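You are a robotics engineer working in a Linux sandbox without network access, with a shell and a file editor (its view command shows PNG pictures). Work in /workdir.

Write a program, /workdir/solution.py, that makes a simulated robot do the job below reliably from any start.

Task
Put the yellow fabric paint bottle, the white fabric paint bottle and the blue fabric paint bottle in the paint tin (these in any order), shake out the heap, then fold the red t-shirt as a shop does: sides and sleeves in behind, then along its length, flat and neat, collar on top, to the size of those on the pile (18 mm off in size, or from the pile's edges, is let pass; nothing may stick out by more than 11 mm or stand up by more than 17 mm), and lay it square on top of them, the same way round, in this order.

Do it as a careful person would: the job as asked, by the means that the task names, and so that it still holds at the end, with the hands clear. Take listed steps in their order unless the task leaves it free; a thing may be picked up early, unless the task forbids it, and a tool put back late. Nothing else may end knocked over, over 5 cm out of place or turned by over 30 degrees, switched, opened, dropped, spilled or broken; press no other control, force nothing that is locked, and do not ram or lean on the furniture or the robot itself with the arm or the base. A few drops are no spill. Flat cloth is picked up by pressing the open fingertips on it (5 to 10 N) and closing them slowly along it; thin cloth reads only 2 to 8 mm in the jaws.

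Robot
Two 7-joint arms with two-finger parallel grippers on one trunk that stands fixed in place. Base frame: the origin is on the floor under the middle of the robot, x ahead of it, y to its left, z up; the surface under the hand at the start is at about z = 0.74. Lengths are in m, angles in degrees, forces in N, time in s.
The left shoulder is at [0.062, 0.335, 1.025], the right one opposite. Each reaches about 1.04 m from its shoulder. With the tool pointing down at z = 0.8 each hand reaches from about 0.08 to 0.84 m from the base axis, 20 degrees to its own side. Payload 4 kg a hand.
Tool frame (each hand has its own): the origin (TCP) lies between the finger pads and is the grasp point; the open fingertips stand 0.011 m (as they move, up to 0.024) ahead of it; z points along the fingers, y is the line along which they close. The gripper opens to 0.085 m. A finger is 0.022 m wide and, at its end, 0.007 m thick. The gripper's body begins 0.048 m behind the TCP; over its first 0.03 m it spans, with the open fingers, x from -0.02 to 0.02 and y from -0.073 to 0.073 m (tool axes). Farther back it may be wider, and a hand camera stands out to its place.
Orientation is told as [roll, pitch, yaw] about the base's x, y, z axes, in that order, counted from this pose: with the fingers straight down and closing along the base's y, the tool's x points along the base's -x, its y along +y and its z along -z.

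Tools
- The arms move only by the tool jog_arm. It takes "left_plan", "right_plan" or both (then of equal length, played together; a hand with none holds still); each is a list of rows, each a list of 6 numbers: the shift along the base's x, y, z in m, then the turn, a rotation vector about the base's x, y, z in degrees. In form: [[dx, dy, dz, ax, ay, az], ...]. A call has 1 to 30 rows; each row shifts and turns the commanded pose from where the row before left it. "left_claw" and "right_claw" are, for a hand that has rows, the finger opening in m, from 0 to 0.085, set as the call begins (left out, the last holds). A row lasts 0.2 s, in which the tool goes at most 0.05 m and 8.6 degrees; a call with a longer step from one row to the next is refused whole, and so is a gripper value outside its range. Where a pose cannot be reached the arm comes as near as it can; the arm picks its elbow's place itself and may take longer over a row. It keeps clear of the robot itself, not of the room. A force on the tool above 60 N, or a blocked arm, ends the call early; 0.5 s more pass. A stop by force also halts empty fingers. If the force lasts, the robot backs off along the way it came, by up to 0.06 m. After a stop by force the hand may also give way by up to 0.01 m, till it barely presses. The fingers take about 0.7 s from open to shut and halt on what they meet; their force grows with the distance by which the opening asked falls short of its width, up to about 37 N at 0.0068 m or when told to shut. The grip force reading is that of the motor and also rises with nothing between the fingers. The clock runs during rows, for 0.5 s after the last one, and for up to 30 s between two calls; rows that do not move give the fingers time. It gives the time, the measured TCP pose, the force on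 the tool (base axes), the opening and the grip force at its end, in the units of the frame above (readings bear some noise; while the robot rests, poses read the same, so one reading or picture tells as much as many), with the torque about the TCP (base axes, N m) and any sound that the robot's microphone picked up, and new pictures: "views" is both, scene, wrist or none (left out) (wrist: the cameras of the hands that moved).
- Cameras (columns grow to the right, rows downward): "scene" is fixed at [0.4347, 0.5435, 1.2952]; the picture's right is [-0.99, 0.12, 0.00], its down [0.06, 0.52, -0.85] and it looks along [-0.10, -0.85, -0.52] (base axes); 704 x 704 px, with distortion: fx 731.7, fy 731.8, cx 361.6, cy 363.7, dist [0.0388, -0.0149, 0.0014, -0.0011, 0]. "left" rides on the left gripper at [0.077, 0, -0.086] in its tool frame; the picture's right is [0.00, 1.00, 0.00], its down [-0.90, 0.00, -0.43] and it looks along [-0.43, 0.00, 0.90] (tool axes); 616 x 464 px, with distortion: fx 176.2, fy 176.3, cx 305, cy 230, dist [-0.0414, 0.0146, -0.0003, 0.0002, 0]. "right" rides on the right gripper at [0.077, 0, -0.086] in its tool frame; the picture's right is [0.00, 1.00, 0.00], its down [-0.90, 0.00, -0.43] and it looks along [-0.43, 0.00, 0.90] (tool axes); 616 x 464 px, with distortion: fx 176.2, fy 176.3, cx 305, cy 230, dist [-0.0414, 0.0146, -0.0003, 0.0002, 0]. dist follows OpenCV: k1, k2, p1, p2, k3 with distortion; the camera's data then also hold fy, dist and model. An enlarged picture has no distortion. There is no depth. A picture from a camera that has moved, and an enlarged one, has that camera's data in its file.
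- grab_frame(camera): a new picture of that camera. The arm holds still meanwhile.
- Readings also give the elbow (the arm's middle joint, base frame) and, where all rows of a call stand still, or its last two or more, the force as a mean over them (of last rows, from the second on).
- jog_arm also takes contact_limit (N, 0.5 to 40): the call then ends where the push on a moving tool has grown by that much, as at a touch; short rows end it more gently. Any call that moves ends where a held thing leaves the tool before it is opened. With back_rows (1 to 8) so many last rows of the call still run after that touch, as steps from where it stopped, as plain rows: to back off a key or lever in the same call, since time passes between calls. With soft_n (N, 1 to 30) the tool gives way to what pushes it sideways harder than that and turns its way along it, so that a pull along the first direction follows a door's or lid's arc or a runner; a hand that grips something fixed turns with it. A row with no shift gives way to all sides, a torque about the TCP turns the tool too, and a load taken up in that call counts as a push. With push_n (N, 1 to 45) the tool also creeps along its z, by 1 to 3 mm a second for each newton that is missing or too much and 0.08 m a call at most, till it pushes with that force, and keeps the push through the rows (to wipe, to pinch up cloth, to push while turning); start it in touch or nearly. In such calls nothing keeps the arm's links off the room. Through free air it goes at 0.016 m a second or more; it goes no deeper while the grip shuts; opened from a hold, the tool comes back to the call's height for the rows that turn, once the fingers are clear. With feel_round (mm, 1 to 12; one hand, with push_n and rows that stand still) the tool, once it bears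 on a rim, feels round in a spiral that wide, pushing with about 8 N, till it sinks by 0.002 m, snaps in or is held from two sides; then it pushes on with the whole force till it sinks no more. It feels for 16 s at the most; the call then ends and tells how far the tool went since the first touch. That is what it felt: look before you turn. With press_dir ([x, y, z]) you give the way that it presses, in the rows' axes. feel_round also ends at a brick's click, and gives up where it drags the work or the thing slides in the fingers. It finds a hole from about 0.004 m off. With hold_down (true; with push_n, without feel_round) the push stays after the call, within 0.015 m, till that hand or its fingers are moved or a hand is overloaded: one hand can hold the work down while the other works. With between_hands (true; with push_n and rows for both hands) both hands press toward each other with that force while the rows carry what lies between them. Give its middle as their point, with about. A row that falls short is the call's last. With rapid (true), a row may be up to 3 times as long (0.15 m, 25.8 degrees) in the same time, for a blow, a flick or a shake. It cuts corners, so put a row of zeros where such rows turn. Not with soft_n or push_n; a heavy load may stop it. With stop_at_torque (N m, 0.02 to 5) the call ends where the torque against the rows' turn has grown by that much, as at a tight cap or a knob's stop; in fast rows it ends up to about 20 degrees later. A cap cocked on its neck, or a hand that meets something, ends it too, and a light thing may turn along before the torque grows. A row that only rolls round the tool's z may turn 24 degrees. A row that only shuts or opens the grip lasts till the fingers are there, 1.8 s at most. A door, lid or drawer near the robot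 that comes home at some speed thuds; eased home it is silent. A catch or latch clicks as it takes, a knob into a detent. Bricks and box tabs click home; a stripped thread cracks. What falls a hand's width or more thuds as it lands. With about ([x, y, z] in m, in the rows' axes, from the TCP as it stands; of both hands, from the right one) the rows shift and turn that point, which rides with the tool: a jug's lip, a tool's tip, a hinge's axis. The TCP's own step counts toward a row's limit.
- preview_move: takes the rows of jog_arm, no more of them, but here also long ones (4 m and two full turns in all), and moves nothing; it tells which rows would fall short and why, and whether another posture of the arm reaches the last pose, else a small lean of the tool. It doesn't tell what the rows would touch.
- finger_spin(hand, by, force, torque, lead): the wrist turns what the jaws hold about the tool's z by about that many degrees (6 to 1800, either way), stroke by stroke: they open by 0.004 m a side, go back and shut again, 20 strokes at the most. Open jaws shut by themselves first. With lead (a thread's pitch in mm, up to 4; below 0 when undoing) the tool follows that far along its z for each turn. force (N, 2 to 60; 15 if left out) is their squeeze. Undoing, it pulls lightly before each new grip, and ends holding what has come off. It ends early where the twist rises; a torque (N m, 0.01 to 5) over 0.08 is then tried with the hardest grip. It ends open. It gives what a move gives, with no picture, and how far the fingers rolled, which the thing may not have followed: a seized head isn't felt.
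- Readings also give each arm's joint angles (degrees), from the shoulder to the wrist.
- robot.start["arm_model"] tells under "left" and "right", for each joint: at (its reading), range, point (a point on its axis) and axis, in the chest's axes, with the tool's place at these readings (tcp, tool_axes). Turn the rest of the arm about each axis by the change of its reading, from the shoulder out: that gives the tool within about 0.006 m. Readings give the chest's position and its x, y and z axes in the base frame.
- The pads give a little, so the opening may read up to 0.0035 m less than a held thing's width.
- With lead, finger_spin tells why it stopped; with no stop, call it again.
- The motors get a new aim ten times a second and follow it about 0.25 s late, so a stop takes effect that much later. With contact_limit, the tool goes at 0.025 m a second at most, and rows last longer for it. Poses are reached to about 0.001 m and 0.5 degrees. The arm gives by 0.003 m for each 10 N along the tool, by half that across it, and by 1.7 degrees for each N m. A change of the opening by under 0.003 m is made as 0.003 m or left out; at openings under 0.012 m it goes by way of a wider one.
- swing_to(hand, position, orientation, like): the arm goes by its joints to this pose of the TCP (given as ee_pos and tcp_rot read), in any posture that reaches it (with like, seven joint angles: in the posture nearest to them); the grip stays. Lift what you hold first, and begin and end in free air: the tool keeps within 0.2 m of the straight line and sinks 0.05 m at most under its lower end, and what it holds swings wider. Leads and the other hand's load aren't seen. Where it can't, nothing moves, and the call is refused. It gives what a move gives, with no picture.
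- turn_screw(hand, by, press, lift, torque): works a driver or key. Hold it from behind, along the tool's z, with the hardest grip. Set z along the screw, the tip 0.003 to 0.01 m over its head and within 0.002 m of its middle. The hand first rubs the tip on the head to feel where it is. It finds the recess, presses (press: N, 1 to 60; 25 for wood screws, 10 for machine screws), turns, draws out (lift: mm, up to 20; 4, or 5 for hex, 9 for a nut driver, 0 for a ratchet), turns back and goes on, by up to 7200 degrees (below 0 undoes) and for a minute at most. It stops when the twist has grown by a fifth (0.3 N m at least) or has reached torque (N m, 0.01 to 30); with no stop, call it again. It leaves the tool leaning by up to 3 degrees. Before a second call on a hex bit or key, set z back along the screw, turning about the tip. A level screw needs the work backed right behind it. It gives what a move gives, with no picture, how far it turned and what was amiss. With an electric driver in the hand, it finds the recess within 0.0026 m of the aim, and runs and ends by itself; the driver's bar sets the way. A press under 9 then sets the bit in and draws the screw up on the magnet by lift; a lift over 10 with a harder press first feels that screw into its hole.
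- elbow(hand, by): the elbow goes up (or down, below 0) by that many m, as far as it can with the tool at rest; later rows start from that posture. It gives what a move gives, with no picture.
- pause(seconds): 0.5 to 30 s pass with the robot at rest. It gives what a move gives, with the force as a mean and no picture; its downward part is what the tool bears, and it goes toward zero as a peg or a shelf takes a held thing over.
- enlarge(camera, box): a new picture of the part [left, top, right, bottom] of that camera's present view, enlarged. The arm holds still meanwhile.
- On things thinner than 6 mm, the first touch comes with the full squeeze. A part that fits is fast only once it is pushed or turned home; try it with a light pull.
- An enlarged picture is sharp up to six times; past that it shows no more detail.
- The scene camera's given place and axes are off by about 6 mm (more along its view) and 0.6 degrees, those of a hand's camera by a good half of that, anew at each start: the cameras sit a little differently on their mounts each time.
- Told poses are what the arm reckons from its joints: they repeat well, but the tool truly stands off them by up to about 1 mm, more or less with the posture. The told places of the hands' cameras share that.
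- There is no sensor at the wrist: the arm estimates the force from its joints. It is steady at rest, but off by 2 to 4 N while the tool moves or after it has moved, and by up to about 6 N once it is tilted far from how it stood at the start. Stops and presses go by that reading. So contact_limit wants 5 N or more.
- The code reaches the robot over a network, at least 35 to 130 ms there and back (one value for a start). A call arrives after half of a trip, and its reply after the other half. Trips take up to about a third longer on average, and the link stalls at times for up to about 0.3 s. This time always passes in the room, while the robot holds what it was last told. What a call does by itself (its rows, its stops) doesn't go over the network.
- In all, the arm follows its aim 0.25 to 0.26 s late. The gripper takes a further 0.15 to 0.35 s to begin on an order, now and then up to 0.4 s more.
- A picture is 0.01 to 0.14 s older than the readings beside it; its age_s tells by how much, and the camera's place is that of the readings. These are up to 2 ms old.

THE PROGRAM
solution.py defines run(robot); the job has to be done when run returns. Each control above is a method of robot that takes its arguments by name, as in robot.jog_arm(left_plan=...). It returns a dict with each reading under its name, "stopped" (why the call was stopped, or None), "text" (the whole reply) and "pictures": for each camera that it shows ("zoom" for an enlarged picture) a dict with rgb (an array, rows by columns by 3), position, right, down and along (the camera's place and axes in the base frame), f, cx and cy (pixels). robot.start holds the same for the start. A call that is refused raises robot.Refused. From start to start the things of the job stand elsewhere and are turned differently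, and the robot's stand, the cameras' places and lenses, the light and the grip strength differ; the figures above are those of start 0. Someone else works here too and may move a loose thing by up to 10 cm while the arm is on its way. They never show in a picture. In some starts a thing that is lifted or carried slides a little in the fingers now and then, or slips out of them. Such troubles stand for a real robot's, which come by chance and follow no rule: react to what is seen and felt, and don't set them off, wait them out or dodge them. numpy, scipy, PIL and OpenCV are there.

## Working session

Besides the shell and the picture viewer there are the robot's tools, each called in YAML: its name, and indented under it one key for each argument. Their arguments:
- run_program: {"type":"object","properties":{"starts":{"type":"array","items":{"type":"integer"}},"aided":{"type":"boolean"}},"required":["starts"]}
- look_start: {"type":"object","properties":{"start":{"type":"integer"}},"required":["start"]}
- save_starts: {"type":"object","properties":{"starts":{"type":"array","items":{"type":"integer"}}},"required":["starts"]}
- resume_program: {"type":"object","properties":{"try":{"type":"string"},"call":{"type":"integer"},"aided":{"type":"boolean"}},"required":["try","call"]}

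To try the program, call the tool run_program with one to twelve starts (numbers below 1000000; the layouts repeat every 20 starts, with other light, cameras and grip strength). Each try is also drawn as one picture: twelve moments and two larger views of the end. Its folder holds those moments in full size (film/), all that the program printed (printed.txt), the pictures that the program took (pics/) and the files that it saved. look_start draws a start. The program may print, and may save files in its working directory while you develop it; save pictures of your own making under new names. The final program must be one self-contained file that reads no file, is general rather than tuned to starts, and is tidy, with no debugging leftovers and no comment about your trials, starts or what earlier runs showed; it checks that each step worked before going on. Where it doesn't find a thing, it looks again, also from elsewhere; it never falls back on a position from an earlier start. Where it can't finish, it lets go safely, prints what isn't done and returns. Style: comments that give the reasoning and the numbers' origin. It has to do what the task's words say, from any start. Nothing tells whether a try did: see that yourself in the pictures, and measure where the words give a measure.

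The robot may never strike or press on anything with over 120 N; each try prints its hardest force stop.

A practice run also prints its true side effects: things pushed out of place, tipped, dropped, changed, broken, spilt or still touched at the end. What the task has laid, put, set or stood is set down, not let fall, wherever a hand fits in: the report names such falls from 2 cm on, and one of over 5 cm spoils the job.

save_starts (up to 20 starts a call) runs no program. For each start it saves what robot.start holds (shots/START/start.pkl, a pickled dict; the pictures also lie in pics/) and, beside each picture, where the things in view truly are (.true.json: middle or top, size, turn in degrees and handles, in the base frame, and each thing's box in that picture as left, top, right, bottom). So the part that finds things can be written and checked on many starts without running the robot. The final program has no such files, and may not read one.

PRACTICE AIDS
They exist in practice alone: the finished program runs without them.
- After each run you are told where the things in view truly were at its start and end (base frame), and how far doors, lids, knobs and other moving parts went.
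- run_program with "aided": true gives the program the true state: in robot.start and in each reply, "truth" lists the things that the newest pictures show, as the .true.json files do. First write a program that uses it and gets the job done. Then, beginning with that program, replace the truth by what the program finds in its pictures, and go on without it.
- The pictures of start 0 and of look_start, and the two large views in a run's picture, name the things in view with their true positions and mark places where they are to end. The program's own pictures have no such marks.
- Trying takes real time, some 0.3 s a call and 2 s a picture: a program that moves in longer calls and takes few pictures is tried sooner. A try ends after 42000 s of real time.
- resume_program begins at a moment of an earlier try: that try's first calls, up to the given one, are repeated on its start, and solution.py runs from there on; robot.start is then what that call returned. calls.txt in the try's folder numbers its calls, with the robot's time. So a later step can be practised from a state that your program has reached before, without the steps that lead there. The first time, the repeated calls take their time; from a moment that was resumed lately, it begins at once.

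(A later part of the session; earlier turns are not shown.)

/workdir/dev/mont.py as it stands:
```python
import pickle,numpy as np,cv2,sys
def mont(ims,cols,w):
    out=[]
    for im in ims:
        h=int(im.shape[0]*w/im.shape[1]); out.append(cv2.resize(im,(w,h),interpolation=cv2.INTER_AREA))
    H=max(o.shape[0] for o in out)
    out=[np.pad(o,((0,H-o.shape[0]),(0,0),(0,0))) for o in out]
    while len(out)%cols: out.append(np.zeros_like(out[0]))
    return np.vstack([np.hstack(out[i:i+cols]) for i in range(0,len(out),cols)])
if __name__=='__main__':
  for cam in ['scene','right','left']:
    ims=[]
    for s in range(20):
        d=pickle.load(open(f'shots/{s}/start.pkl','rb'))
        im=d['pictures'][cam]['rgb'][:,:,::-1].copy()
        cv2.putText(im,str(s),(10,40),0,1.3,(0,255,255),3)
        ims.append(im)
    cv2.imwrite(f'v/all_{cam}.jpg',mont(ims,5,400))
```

View /workdir/v/a.jpg

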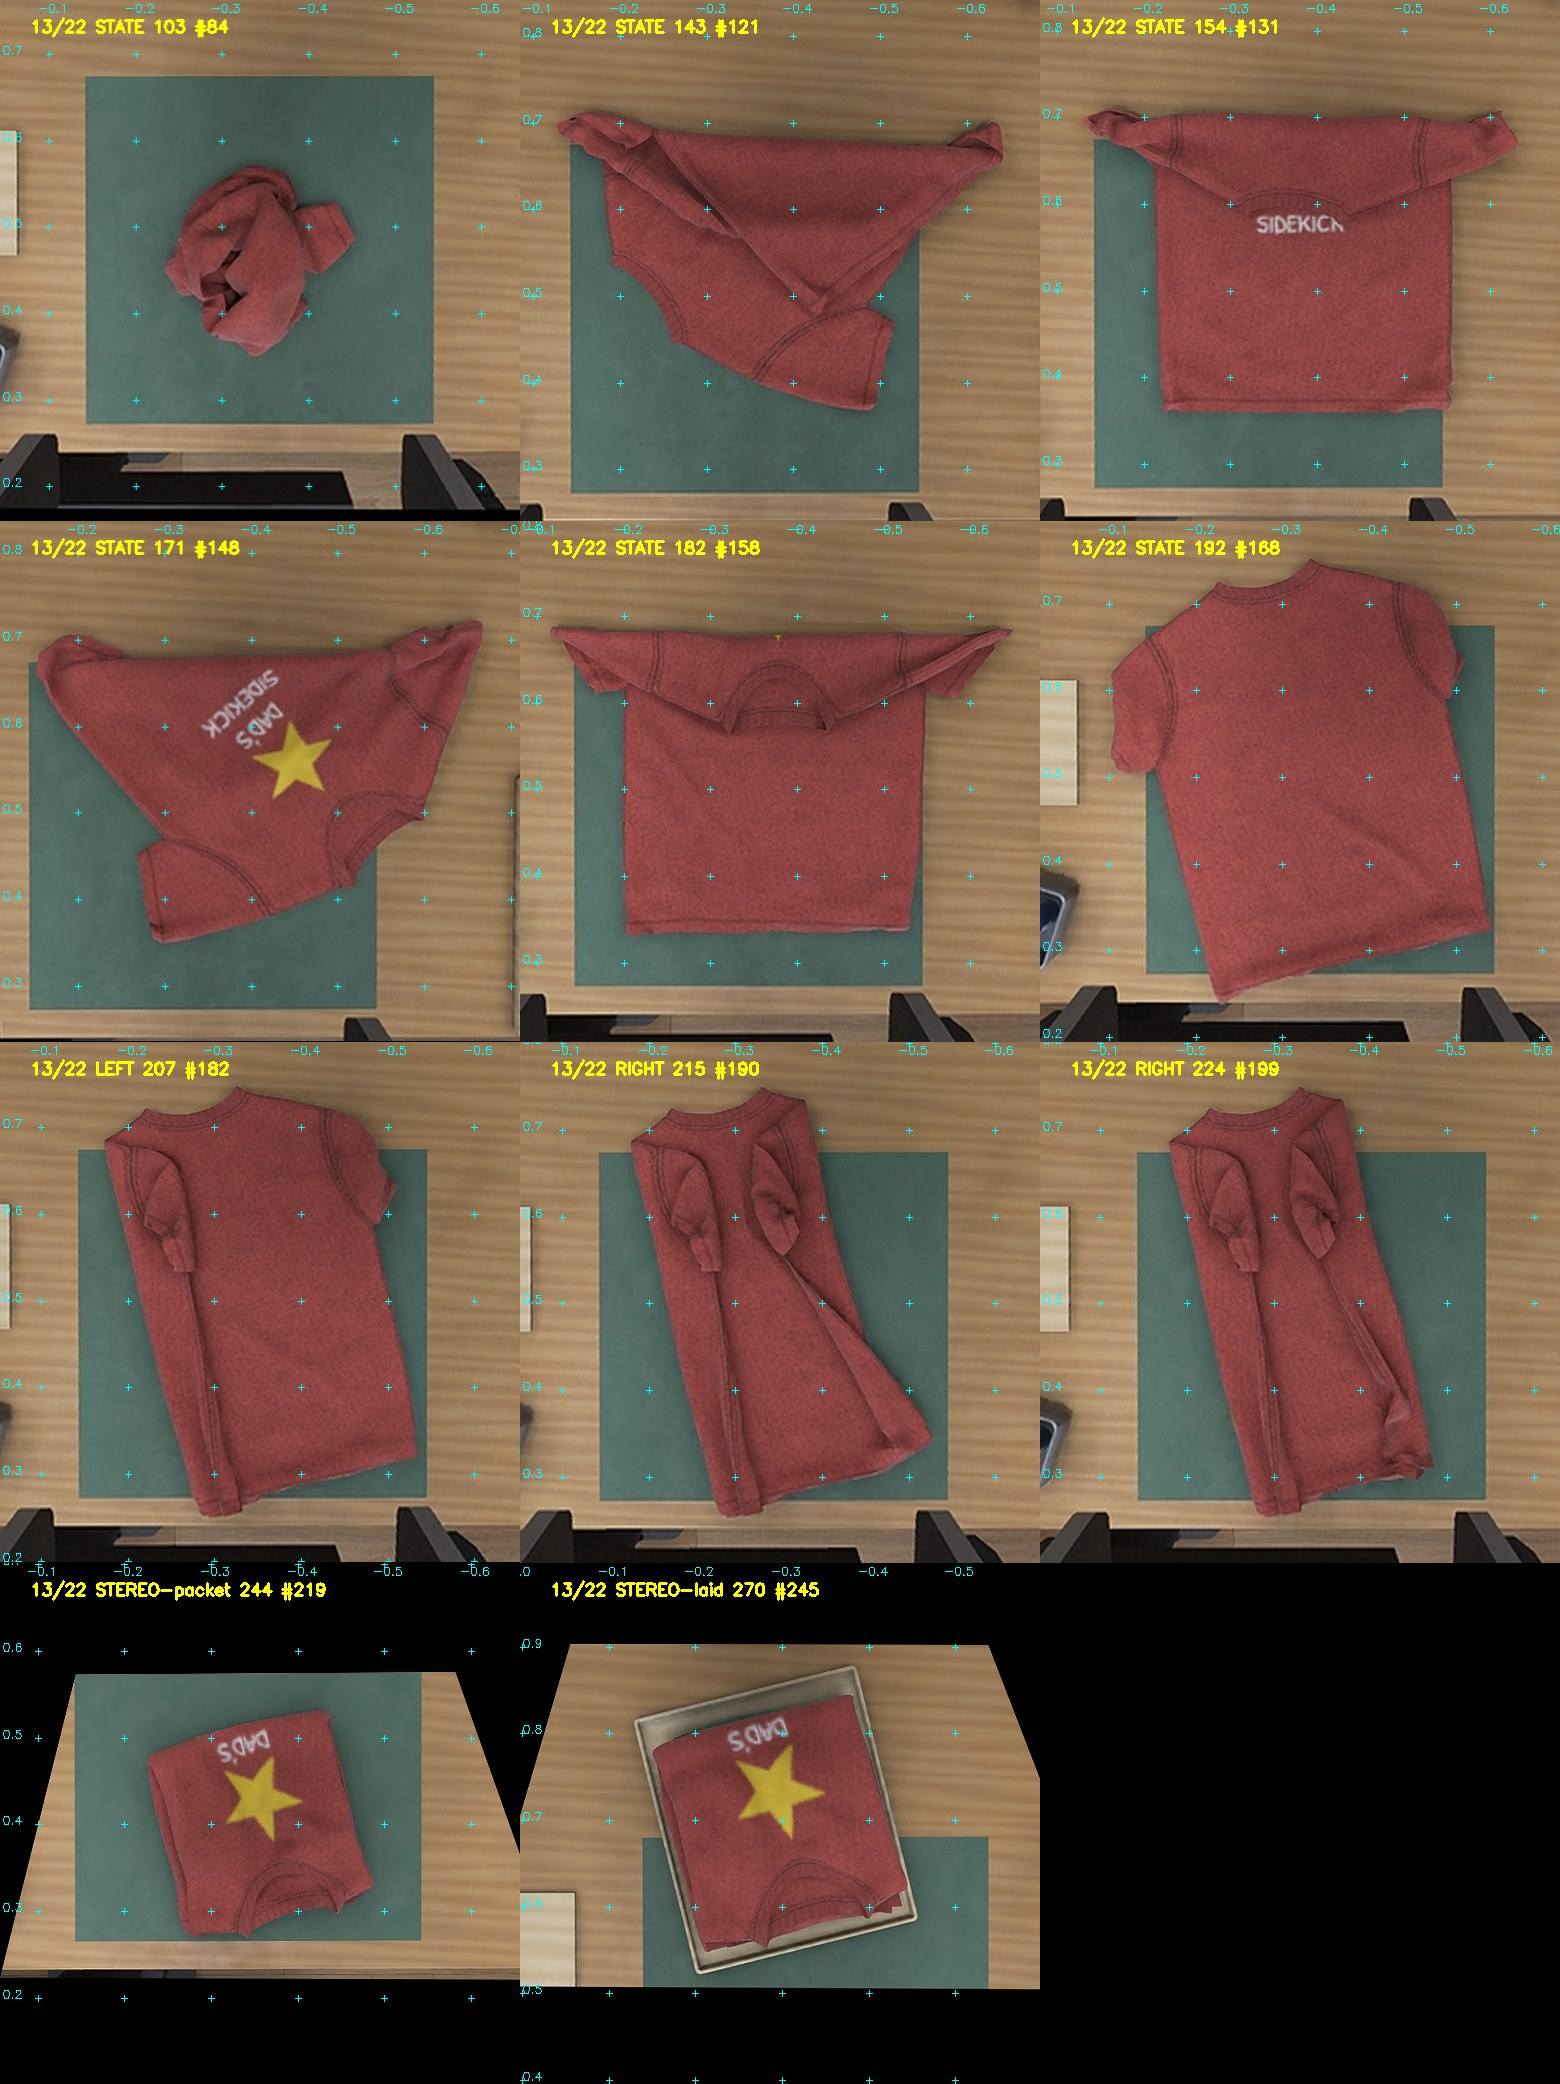

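```bash
cd /workdir; grep -h "^STATE\|^OP\|^tail\|^LEFT\|^RIGHT\|^VARIANT\|^HEM\|^PACKET\|^LAID" runs/013_start{21,26,28,31,47}/log.txt | cut -c1-200; grep -H "^STATE.*FLAT" runs/01[01]*/log.txt runs/00*/log.txt | cut -c1-220
```

```text
VARIANT {'low': 1, 'ramp': 0.05, 'pat': 8}
STATE 0.028 [ 0.32  -0.042] -88.0     0.00 0.00 0.04 [[0.0, 0.0, 0.163, 0.253, 0.197], [0.0, 0.0, 0.097, 0.049, 0.099]]
OP heap
tail [ 0.674 -0.239] 0.412
tail [ 0.55  -0.199] 0.432
STATE 0.083 [ 0.877 -0.256] -156.0     0.00 0.28 0.46 [[0.0, -0.1, 0.077, 0.262, 0.199], [0.0, -0.179, -0.17, -0.138, -0.067]]
OP ends {'left': ([ 0.70227879, -0.15806667]), 'right': ([ 0.48366562, -0.48627129])}
STATE 0.138 [ 0.492 -0.573] 107.4 HEM YOKE   0.50 0.32 0.95 [[0.155, 0.145, 0.109, 0.095, 0.155], [-0.151, -0.164, -0.173, -0.257, -0.211]]
OP right cuff
tail [ 0.765 -0.222] 0.463
STATE 0.119 [ 0.771 -0.235] -136.0  YOKE UP  0.14 0.39 1.00 [[-0.093, -0.013, 0.083, 0.236, 0.178], [-0.155, -0.163, -0.171, -0.26, -0.211]]
OP cuffs {'left': ([ 0.3477451 , -0.29118301]), 'right': ([ 0.68197753, -0.62850187])}
STATE 0.131 [ 0.505 -0.384] 16.0 HEM    1.00 1.00 0.00 [[0.173, 0.175, 0.178, 0.25, 0.0], [-0.179, -0.177, -0.174, -0.255, 0.0]]
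OP hem {'left': ([ 0.457, -0.227]), 'right': ([ 0.5604, -0.5528])}
STATE 0.104 [ 0.225 -0.398] 10.6     0.00 0.74 0.00 [[0.0, 0.174, 0.175, 0.259, 0.0], [0.0, -0.177, -0.173, -0.255, 0.0]]
OP ends {'left': ([ 0.50268817, -0.09530108]), 'right': ([ 0.2547    , -0.23030714])}
STATE 0.123 [ 0.494 -0.565] 90.0 HEM    0.00 0.82 0.00 [[0.178, 0.17, 0.172, 0.256, 0.0], [0.014, -0.172, -0.172, -0.258, 0.0]]
OP right cuff
tail [ 0.747 -0.208] 0.467
STATE 0.116 [ 0.782 -0.254] -140.0  YOKE UP  0.14 0.47 0.96 [[-0.107, -0.024, 0.08, 0.238, 0.165], [-0.17, -0.172, -0.174, -0.252, -0.211]]
VARIANT {'shift': 0.13, 'order': 1, 'cw': 0.045, 'ci': 0.015, 'rise': 0.1, 'ramp': 0.05, 'tw': 0.06, 'pat': 8}
STATE 0.029 [ 0.303 -0.055] -84.0     0.00 0.00 0.04 [[0.0, 0.0, 0.166, 0.249, 0.189], [0.0, 0.0, 0.098, 0.044, 0.094]]
OP heap
tail [ 0.663 -0.224] 0.424
tail [ 0.512 -0.202] 0.432
STATE 0.075 [ 0.954 -0.46 ] 174.5     0.00 0.00 0.80 [[0.0, 0.0, 0.181, 0.184, 0.139], [0.0, 0.0, 0.177, -0.285, -0.195]]
OP ends {'left': ([ 0.50125773, -0.41611856]), 'right': ([ 0.68156383, -0.62673936])}
STATE 0.076 [ 0.522 -0.696] 92.0  YOKE   0.00 0.42 0.80 [[0.157, 0.166, 0.189, 0.229, 0.205], [0.127, 0.102, 0.015, -0.045, -0.11]]
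OP cuffs {'left': ([ 0.59989905, -0.29435962]), 'right': ([ 0.2911443 , -0.35636456])}
STATE 0.108 [ 0.773 -0.36 ] -157.4     0.07 0.51 0.52 [[-0.121, 0.063, 0.095, 0.08, 0.067], [-0.173, -0.162, -0.193, -0.254, -0.202]]
OP ends {'left': ([ 0.68918455, -0.22361373]), 'right': ([ 0.68415   , -0.55121429])}
STATE 0.134 [ 0.712 -0.462] -178.9 HEM  UP  0.98 0.83 0.23 [[0.169, 0.174, 0.172, 0.214, -0.02], [-0.175, -0.164, -0.154, -0.15, -0.15]]
OP hem {'left': ([ 0.6996, -0.2872]), 'right': ([ 0.7088, -0.6256])}
STATE 0.164 [ 0.309 -0.524] 23.7 HEM YOKE   0.45 0.92 1.00 [[0.17, 0.175, 0.176, 0.212, 0.174], [-0.173, -0.175, -0.178, -0.256, -0.206]]
OP hem {'left': ([ 0.2752, -0.3464]), 'right': ([ 0.375, -0.689])}
STATE 0.161 [ 0.298 -0.52 ] 18.5 HEM YOKE   0.45 0.92 1.00 [[0.178, 0.178, 0.175, 0.2, 0.175], [-0.173, -0.18, -0.183, -0.224, -0.2]]
OP hem {'left': ([ 0.2752, -0.3424]), 'right': ([ 0.3644, -0.6848])}
STATE 0.161 [ 0.294 -0.523] 18.6 HEM YOKE   0.41 0.94 1.00 [[0.176, 0.177, 0.177, 0.208, 0.183], [-0.176, -0.18, -0.182, -0.21, -0.201]]
OP cuffs {'left': ([ 0.51848968, -0.24040118]), 'right': ([ 0.71276214, -0.58320874])}
STATE 0.137 [ 0.343 -0.312] -14.9 HEM    1.00 0.99 0.00 [[0.175, 0.176, 0.181, 0.21, -0.108], [-0.174, -0.177, -0.176, -0.212, -0.193]]
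OP hem {'left': ([ 0.3924, -0.1512]), 'right': ([ 0.30366667, -0.47766667])}
STATE 0.172 [ 0.325 -0.513] 15.8 HEM YOKE  FLAT 0.93 1.00 1.00 [[0.175, 0.178, 0.181, 0.214, 0.201], [-0.175, -0.175, -0.177, -0.211, -0.201]]
LEFT 0.140 [ 0.285 -0.401] 15.8  YOKE   0.66 0.50 0.84 [[0.108, 0.113, 0.111, 0.105, 0.101], [-0.171, -0.173, -0.175, -0.251, -0.21]]
RIGHT 0.105 [ 0.276 -0.372] 10.7  YOKE   0.55 0.12 0.68 [[0.08, 0.089, 0.097, 0.103, 0.105], [-0.163, -0.144, -0.124, -0.107, -0.101]]
RIGHT 0.098 [ 0.274 -0.375] 10.8  YOKE   0.40 0.00 0.68 [[0.072, 0.087, 0.096, 0.102, 0.106], [-0.118, -0.121, -0.122, -0.108, -0.101]]
HEM [ 0.041  0.031  0.023  0.014  0.009  0.002  0.002 -0.013 -0.014] [[0.114, 0.113, 0.092], [-0.072, -0.106, -0.11]]
PACKET [ 0.378 -0.371] 18.6 [0.25  0.225]
LAID [0.002 0.002] -1.0 [0.246 0.227] [-0.12  -0.111] [0.122 0.116]
VARIANT {'low': 1, 'order': -1, 'cw': 0.07, 'ci': 0.025, 'rise': 0.11, 'ramp': 0.07, 'tw': 0.04, 'topple': ('yellow', -110), 'drop': (0.7, 0.05)}
STATE 0.028 [ 0.315 -0.049] -86.4     0.00 0.00 0.02 [[0.0, 0.0, 0.165, 0.249, 0.19], [0.0, 0.0, 0.099, 0.048, 0.1]]
OP heap
tail [ 0.665 -0.241] 0.409
tail [ 0.616 -0.21 ] 0.426
STATE 0.068 [ 0.975 -0.437] 176.0     0.00 0.00 0.68 [[0.0, 0.0, 0.0, 0.218, 0.157], [0.0, 0.0, 0.0, -0.259, -0.146]]
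OP ends {'left': ([ 0.6574015 , -0.17050374]), 'right': ([ 0.50217668, -0.4894841 ])}
STATE 0.128 [ 0.514 -0.562] 116.3  YOKE   0.19 0.36 0.82 [[0.028, 0.151, 0.117, 0.077, 0.087], [-0.146, -0.166, -0.178, -0.258, -0.207]]
OP right cuff
tail [ 0.762 -0.234] 0.452
STATE 0.116 [ 0.768 -0.241] -136.2  YOKE UP  0.16 0.32 1.00 [[-0.082, -0.013, 0.076, 0.234, 0.172], [-0.15, -0.162, -0.17, -0.257, -0.21]]
OP cuffs {'left': ([ 0.34681734, -0.3004582 ]), 'right': ([ 0.6796748 , -0.62424932])}
STATE 0.128 [ 0.517 -0.384] 16.0 HEM    0.98 1.00 0.00 [[0.17, 0.173, 0.177, 0.249, 0.0], [-0.181, -0.178, -0.174, -0.248, 0.0]]
OP hem {'left': ([ 0.4712, -0.2324]), 'right': ([ 0.5704, -0.5568])}
STATE 0.104 [ 0.215 -0.393] 9.3     0.00 0.75 0.00 [[0.0, 0.172, 0.175, 0.269, 0.0], [0.0, -0.176, -0.171, -0.253, 0.0]]
OP ends {'left': ([ 0.49135032, -0.09728662]), 'right': ([ 0.25761092, -0.2271058 ])}
STATE 0.116 [ 0.326 -0.098] -52.3     0.00 0.10 0.46 [[0.0, -0.038, 0.119, 0.264, 0.122], [0.0, -0.157, -0.174, -0.266, -0.206]]
VARIANT {'shift': 0.13, 'drift': 0.1, 'order': 1, 'cw': 0.06, 'ci': 0.02, 'rise': 0.18, 'ramp': 0.035, 'tw': 0.05, 'pat': 15}
STATE 0.027 [ 0.234 -0.659] 74.3     0.00 0.00 0.16 [[0.0, 0.0, 0.0, -0.045, -0.049], [0.0, 0.0, 0.0, -0.262, -0.211]]
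OP heap
tail [ 0.585 -0.298] 0.338
tail [ 0.571 -0.27 ] 0.364
tail [ 0.601 -0.221] 0.415
STATE 0.107 [ 0.817 -0.254] -134.2  YOKE UP  0.00 0.25 1.00 [[-0.12, -0.022, 0.056, 0.137, 0.192], [-0.165, -0.151, -0.167, -0.257, -0.205]]
OP cuffs {'left': ([ 0.40029236, -0.32287708]), 'right': ([ 0.66562025, -0.66009494])}
STATE 0.136 [ 0.314 -0.356] -9.3 HEM    1.00 1.00 0.00 [[0.173, 0.175, 0.174, 0.262, -0.124], [-0.176, -0.175, -0.173, -0.2, -0.193]]
OP hem {'left': ([ 0.339, -0.199]), 'right': ([ 0.291, -0.527])}
STATE 0.167 [ 0.316 -0.509] 14.2 HEM YOKE  FLAT 1.00 1.00 1.00 [[0.174, 0.175, 0.175, 0.211, 0.196], [-0.177, -0.174, -0.173, -0.215, -0.199]]
LEFT 0.134 [ 0.28  -0.392] 14.4  YOKE   0.79 0.50 0.84 [[0.104, 0.103, 0.103, 0.1, 0.099], [-0.17, -0.172, -0.176, -0.255, -0.211]]
RIGHT 0.105 [ 0.28  -0.392] 14.4  YOKE   0.78 0.07 0.71 [[0.104, 0.102, 0.103, 0.102, 0.101], [-0.162, -0.137, -0.12, -0.11, -0.11]]
RIGHT 0.100 [ 0.279 -0.395] 14.1  YOKE   0.57 0.00 0.71 [[0.094, 0.098, 0.104, 0.105, 0.106], [-0.119, -0.121, -0.118, -0.107, -0.106]]
HEM [0.031 0.036 0.036 0.039 0.041 0.041 0.04  0.039 0.04 ] [[0.123, 0.124, 0.246], [-0.094, -0.098, -0.102]]
PACKET [ 0.408 -0.368] 13.5 [0.253 0.228]
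LAID [-0.01   0.005] -2.0 [0.247 0.23 ] [-0.132 -0.109] [0.11  0.115]
VARIANT {'shift': 0.13, 'drift': 0.1, 'order': -1, 'ramp': 0.09, 'tw': 0.05}
STATE 0.027 [ 0.791 -0.124] -168.0     0.00 0.00 0.20 [[0.0, 0.0, 0.0, 0.244, 0.227], [0.0, 0.0, 0.0, 0.06, 0.05]]
OP heap
tail [ 0.55  -0.358] 0.28
tail [ 0.597 -0.281] 0.356
tail [ 0.548 -0.187] 0.444
STATE 0.118 [ 0.799 -0.24 ] -138.1  YOKE UP  0.05 0.04 1.00 [[-0.074, 0.012, 0.091, 0.229, 0.184], [-0.155, -0.141, -0.164, -0.256, -0.203]]
OP cuffs {'left': ([ 0.37823368, -0.28289347]), 'right': ([ 0.68540571, -0.62761714])}
STATE 0.123 [ 0.347 -0.419] 4.0 HEM    0.97 0.96 0.00 [[0.161, 0.175, 0.174, 0.237, 0.0], [-0.168, -0.17, -0.173, -0.255, 0.0]]
OP hem {'left': ([ 0.3432, -0.2544]), 'right': ([ 0.355, -0.581])}
STATE 0.164 [ 0.313 -0.516] 16.0 HEM YOKE  FLAT 0.98 0.99 1.00 [[0.167, 0.173, 0.174, 0.208, 0.186], [-0.168, -0.167, -0.172, -0.221, -0.195]]
```

```bash
cd /workdir; cat dev/tags.py dev/hm.py dev/m.py; for r in runs/013*; do echo $r; tail -5 $r/printed.txt; grep "true paint tin" $r/log.txt | head -4; done; grep -h "^mount" runs/013*/log.txt
```

```text
"""tags.py run : picture file for each tagged log line"""
import sys,glob,re
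def tags(d):
    L=open(d+'/log.txt').read().split('\n'); Z=sorted(glob.glob(d+'/pics/*_zoom.png')); k=-1; out=[]
    for l in L:
        if re.match(r'\d+ enlarge',l): k+=1; n=int(l.split()[0])
        elif re.match(r'[A-Z]{3,} |tail|pile',l) and not l.startswith(('OP','VARIANT')) and k>=0: out.append((l.split()[0]+('-'+l.split()[1] if l.startswith('STEREO') else ''),Z[k],n,Z[k-1],l))
    return out
if __name__=='__main__':
    for r in sys.argv[1:]:
        print(r,*[f'{t[0]}:{t[1][-12:-9]}#{t[2]}' for t in tags('/workdir/runs/'+r)])
"""hm.py out regex run... : height maps of the red shirt from the stereo pairs"""
import sys,re; sys.path[:0]=['/workdir','/workdir/dev']
from cam import *; from mont import mont; from tags import tags; import solution as so
def height(f1,f2,mount,lo,hi,h=0.15,res=0.001):
    p,q=(so.remounted(load(f),mount) for f in(f1,f2)); mid=(lo+hi)/2
    s=so.Shirt(so.top_view(q,mid)); x,y=(s.points.min(0)+s.points.max(0))/2; box=((x-h,x+h),(y-h,y+h))
    zs=np.arange(lo,hi,0.001); C=[]
    def hp(im):
        g=im.astype(np.float32)[...,2]; g=cv2.GaussianBlur(g,(0,0),0.7)-cv2.GaussianBlur(g,(0,0),4); return g/np.sqrt(cv2.GaussianBlur(g*g,(0,0),4)+.5)
    for z in zs: C.append(cv2.GaussianBlur(hp(topview(p,z,*box,res,False))*hp(topview(q,z,*box,res,False)),(0,0),6))
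    C=np.array(C); Z=zs[C.argmax(0)]; Z=cv2.medianBlur(Z.astype(np.float32),5)
    im=topview(q,mid,*box,res,False); m=so.grown(so.largest_patch(so.closed(so.is_red(im[...,::-1]),2))[0],0); m=~so.grown(~m,6)
    return Z,m,im
if __name__=='__main__':
    ims=[]
    for r in sys.argv[3:]:
        d='/workdir/runs/'+r; mt=np.array(re.search(r'mount \[(.*)\]',open(d+'/log.txt').read())[1].split(),float); mt[2]=0
        for t in tags(d):
            if re.fullmatch(sys.argv[2],t[0]):
                base=0.74 if 'packet' in t[0] else 0.787
                Z,m,im=height(t[3],t[1],mt,base-0.004,base+0.046); H=(Z-base)*1000
                print(r,t[0],np.percentile(H[m],[5,25,50,75,90,99]).round(),re.search(r"top_z': (\S+),",t[4]) and round(float(re.search(r"top_z': (\S+),",t[4])[1])-base,3))
                c=cv2.applyColorMap(np.clip(H*255/45,0,255).astype(np.uint8),cv2.COLORMAP_TURBO); c[~m]=im[~m]; cv2.putText(c,r[9:]+t[0][6:],(5,15),0,0.5,(255,255,255),1); ims.append(c)
    cv2.imwrite(sys.argv[1],mont(ims,4,400))
import sys,cv2,numpy as np,os
sys.path.insert(0,os.path.dirname(__file__))
from mont import mont
out,cols,w=sys.argv[1],int(sys.argv[2]),int(sys.argv[3])
ims=[]
for f in sys.argv[4:]:
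    im=cv2.imread(f); cv2.putText(im,'/'.join(f.split('/')[-3:]).replace('pics/','').replace('.png',''),(5,20),0,0.6,(0,255,255),2); ims.append(im)
cv2.imwrite(out,mont(ims,cols,w),[1,88])
runs/013_start21
      true paint tin [0.34, -0.029] -57.0
runs/013_start22
      true paint tin [0.346, 0.017] -108.0
runs/013_start26
      true paint tin [0.366, -0.006] -87.0
runs/013_start28
      true paint tin [0.349, 0.058] -89.0
      true paint tin [0.35, 0.058] -89.0
runs/013_start31
      true paint tin [0.36, -0.011] -66.0
runs/013_start47
      true paint tin [0.37, -0.046] -76.0
mount [-0.0008 -0.0024  0.0001 -0.0052  0.0037 -0.0002]
mount [ 0.0069  0.      0.0004 -0.0021  0.     -0.0025]
mount [ 0.002   0.0017  0.0007  0.0008  0.0032 -0.0007]
mount [-0.0013 -0.001   0.0105  0.0021 -0.0001 -0.0003]
mount [ 0.0001 -0.0013  0.0105  0.0016 -0.0007 -0.0012]
mount [ 0.0035 -0.      0.0105  0.0013 -0.0112 -0.0004]
```

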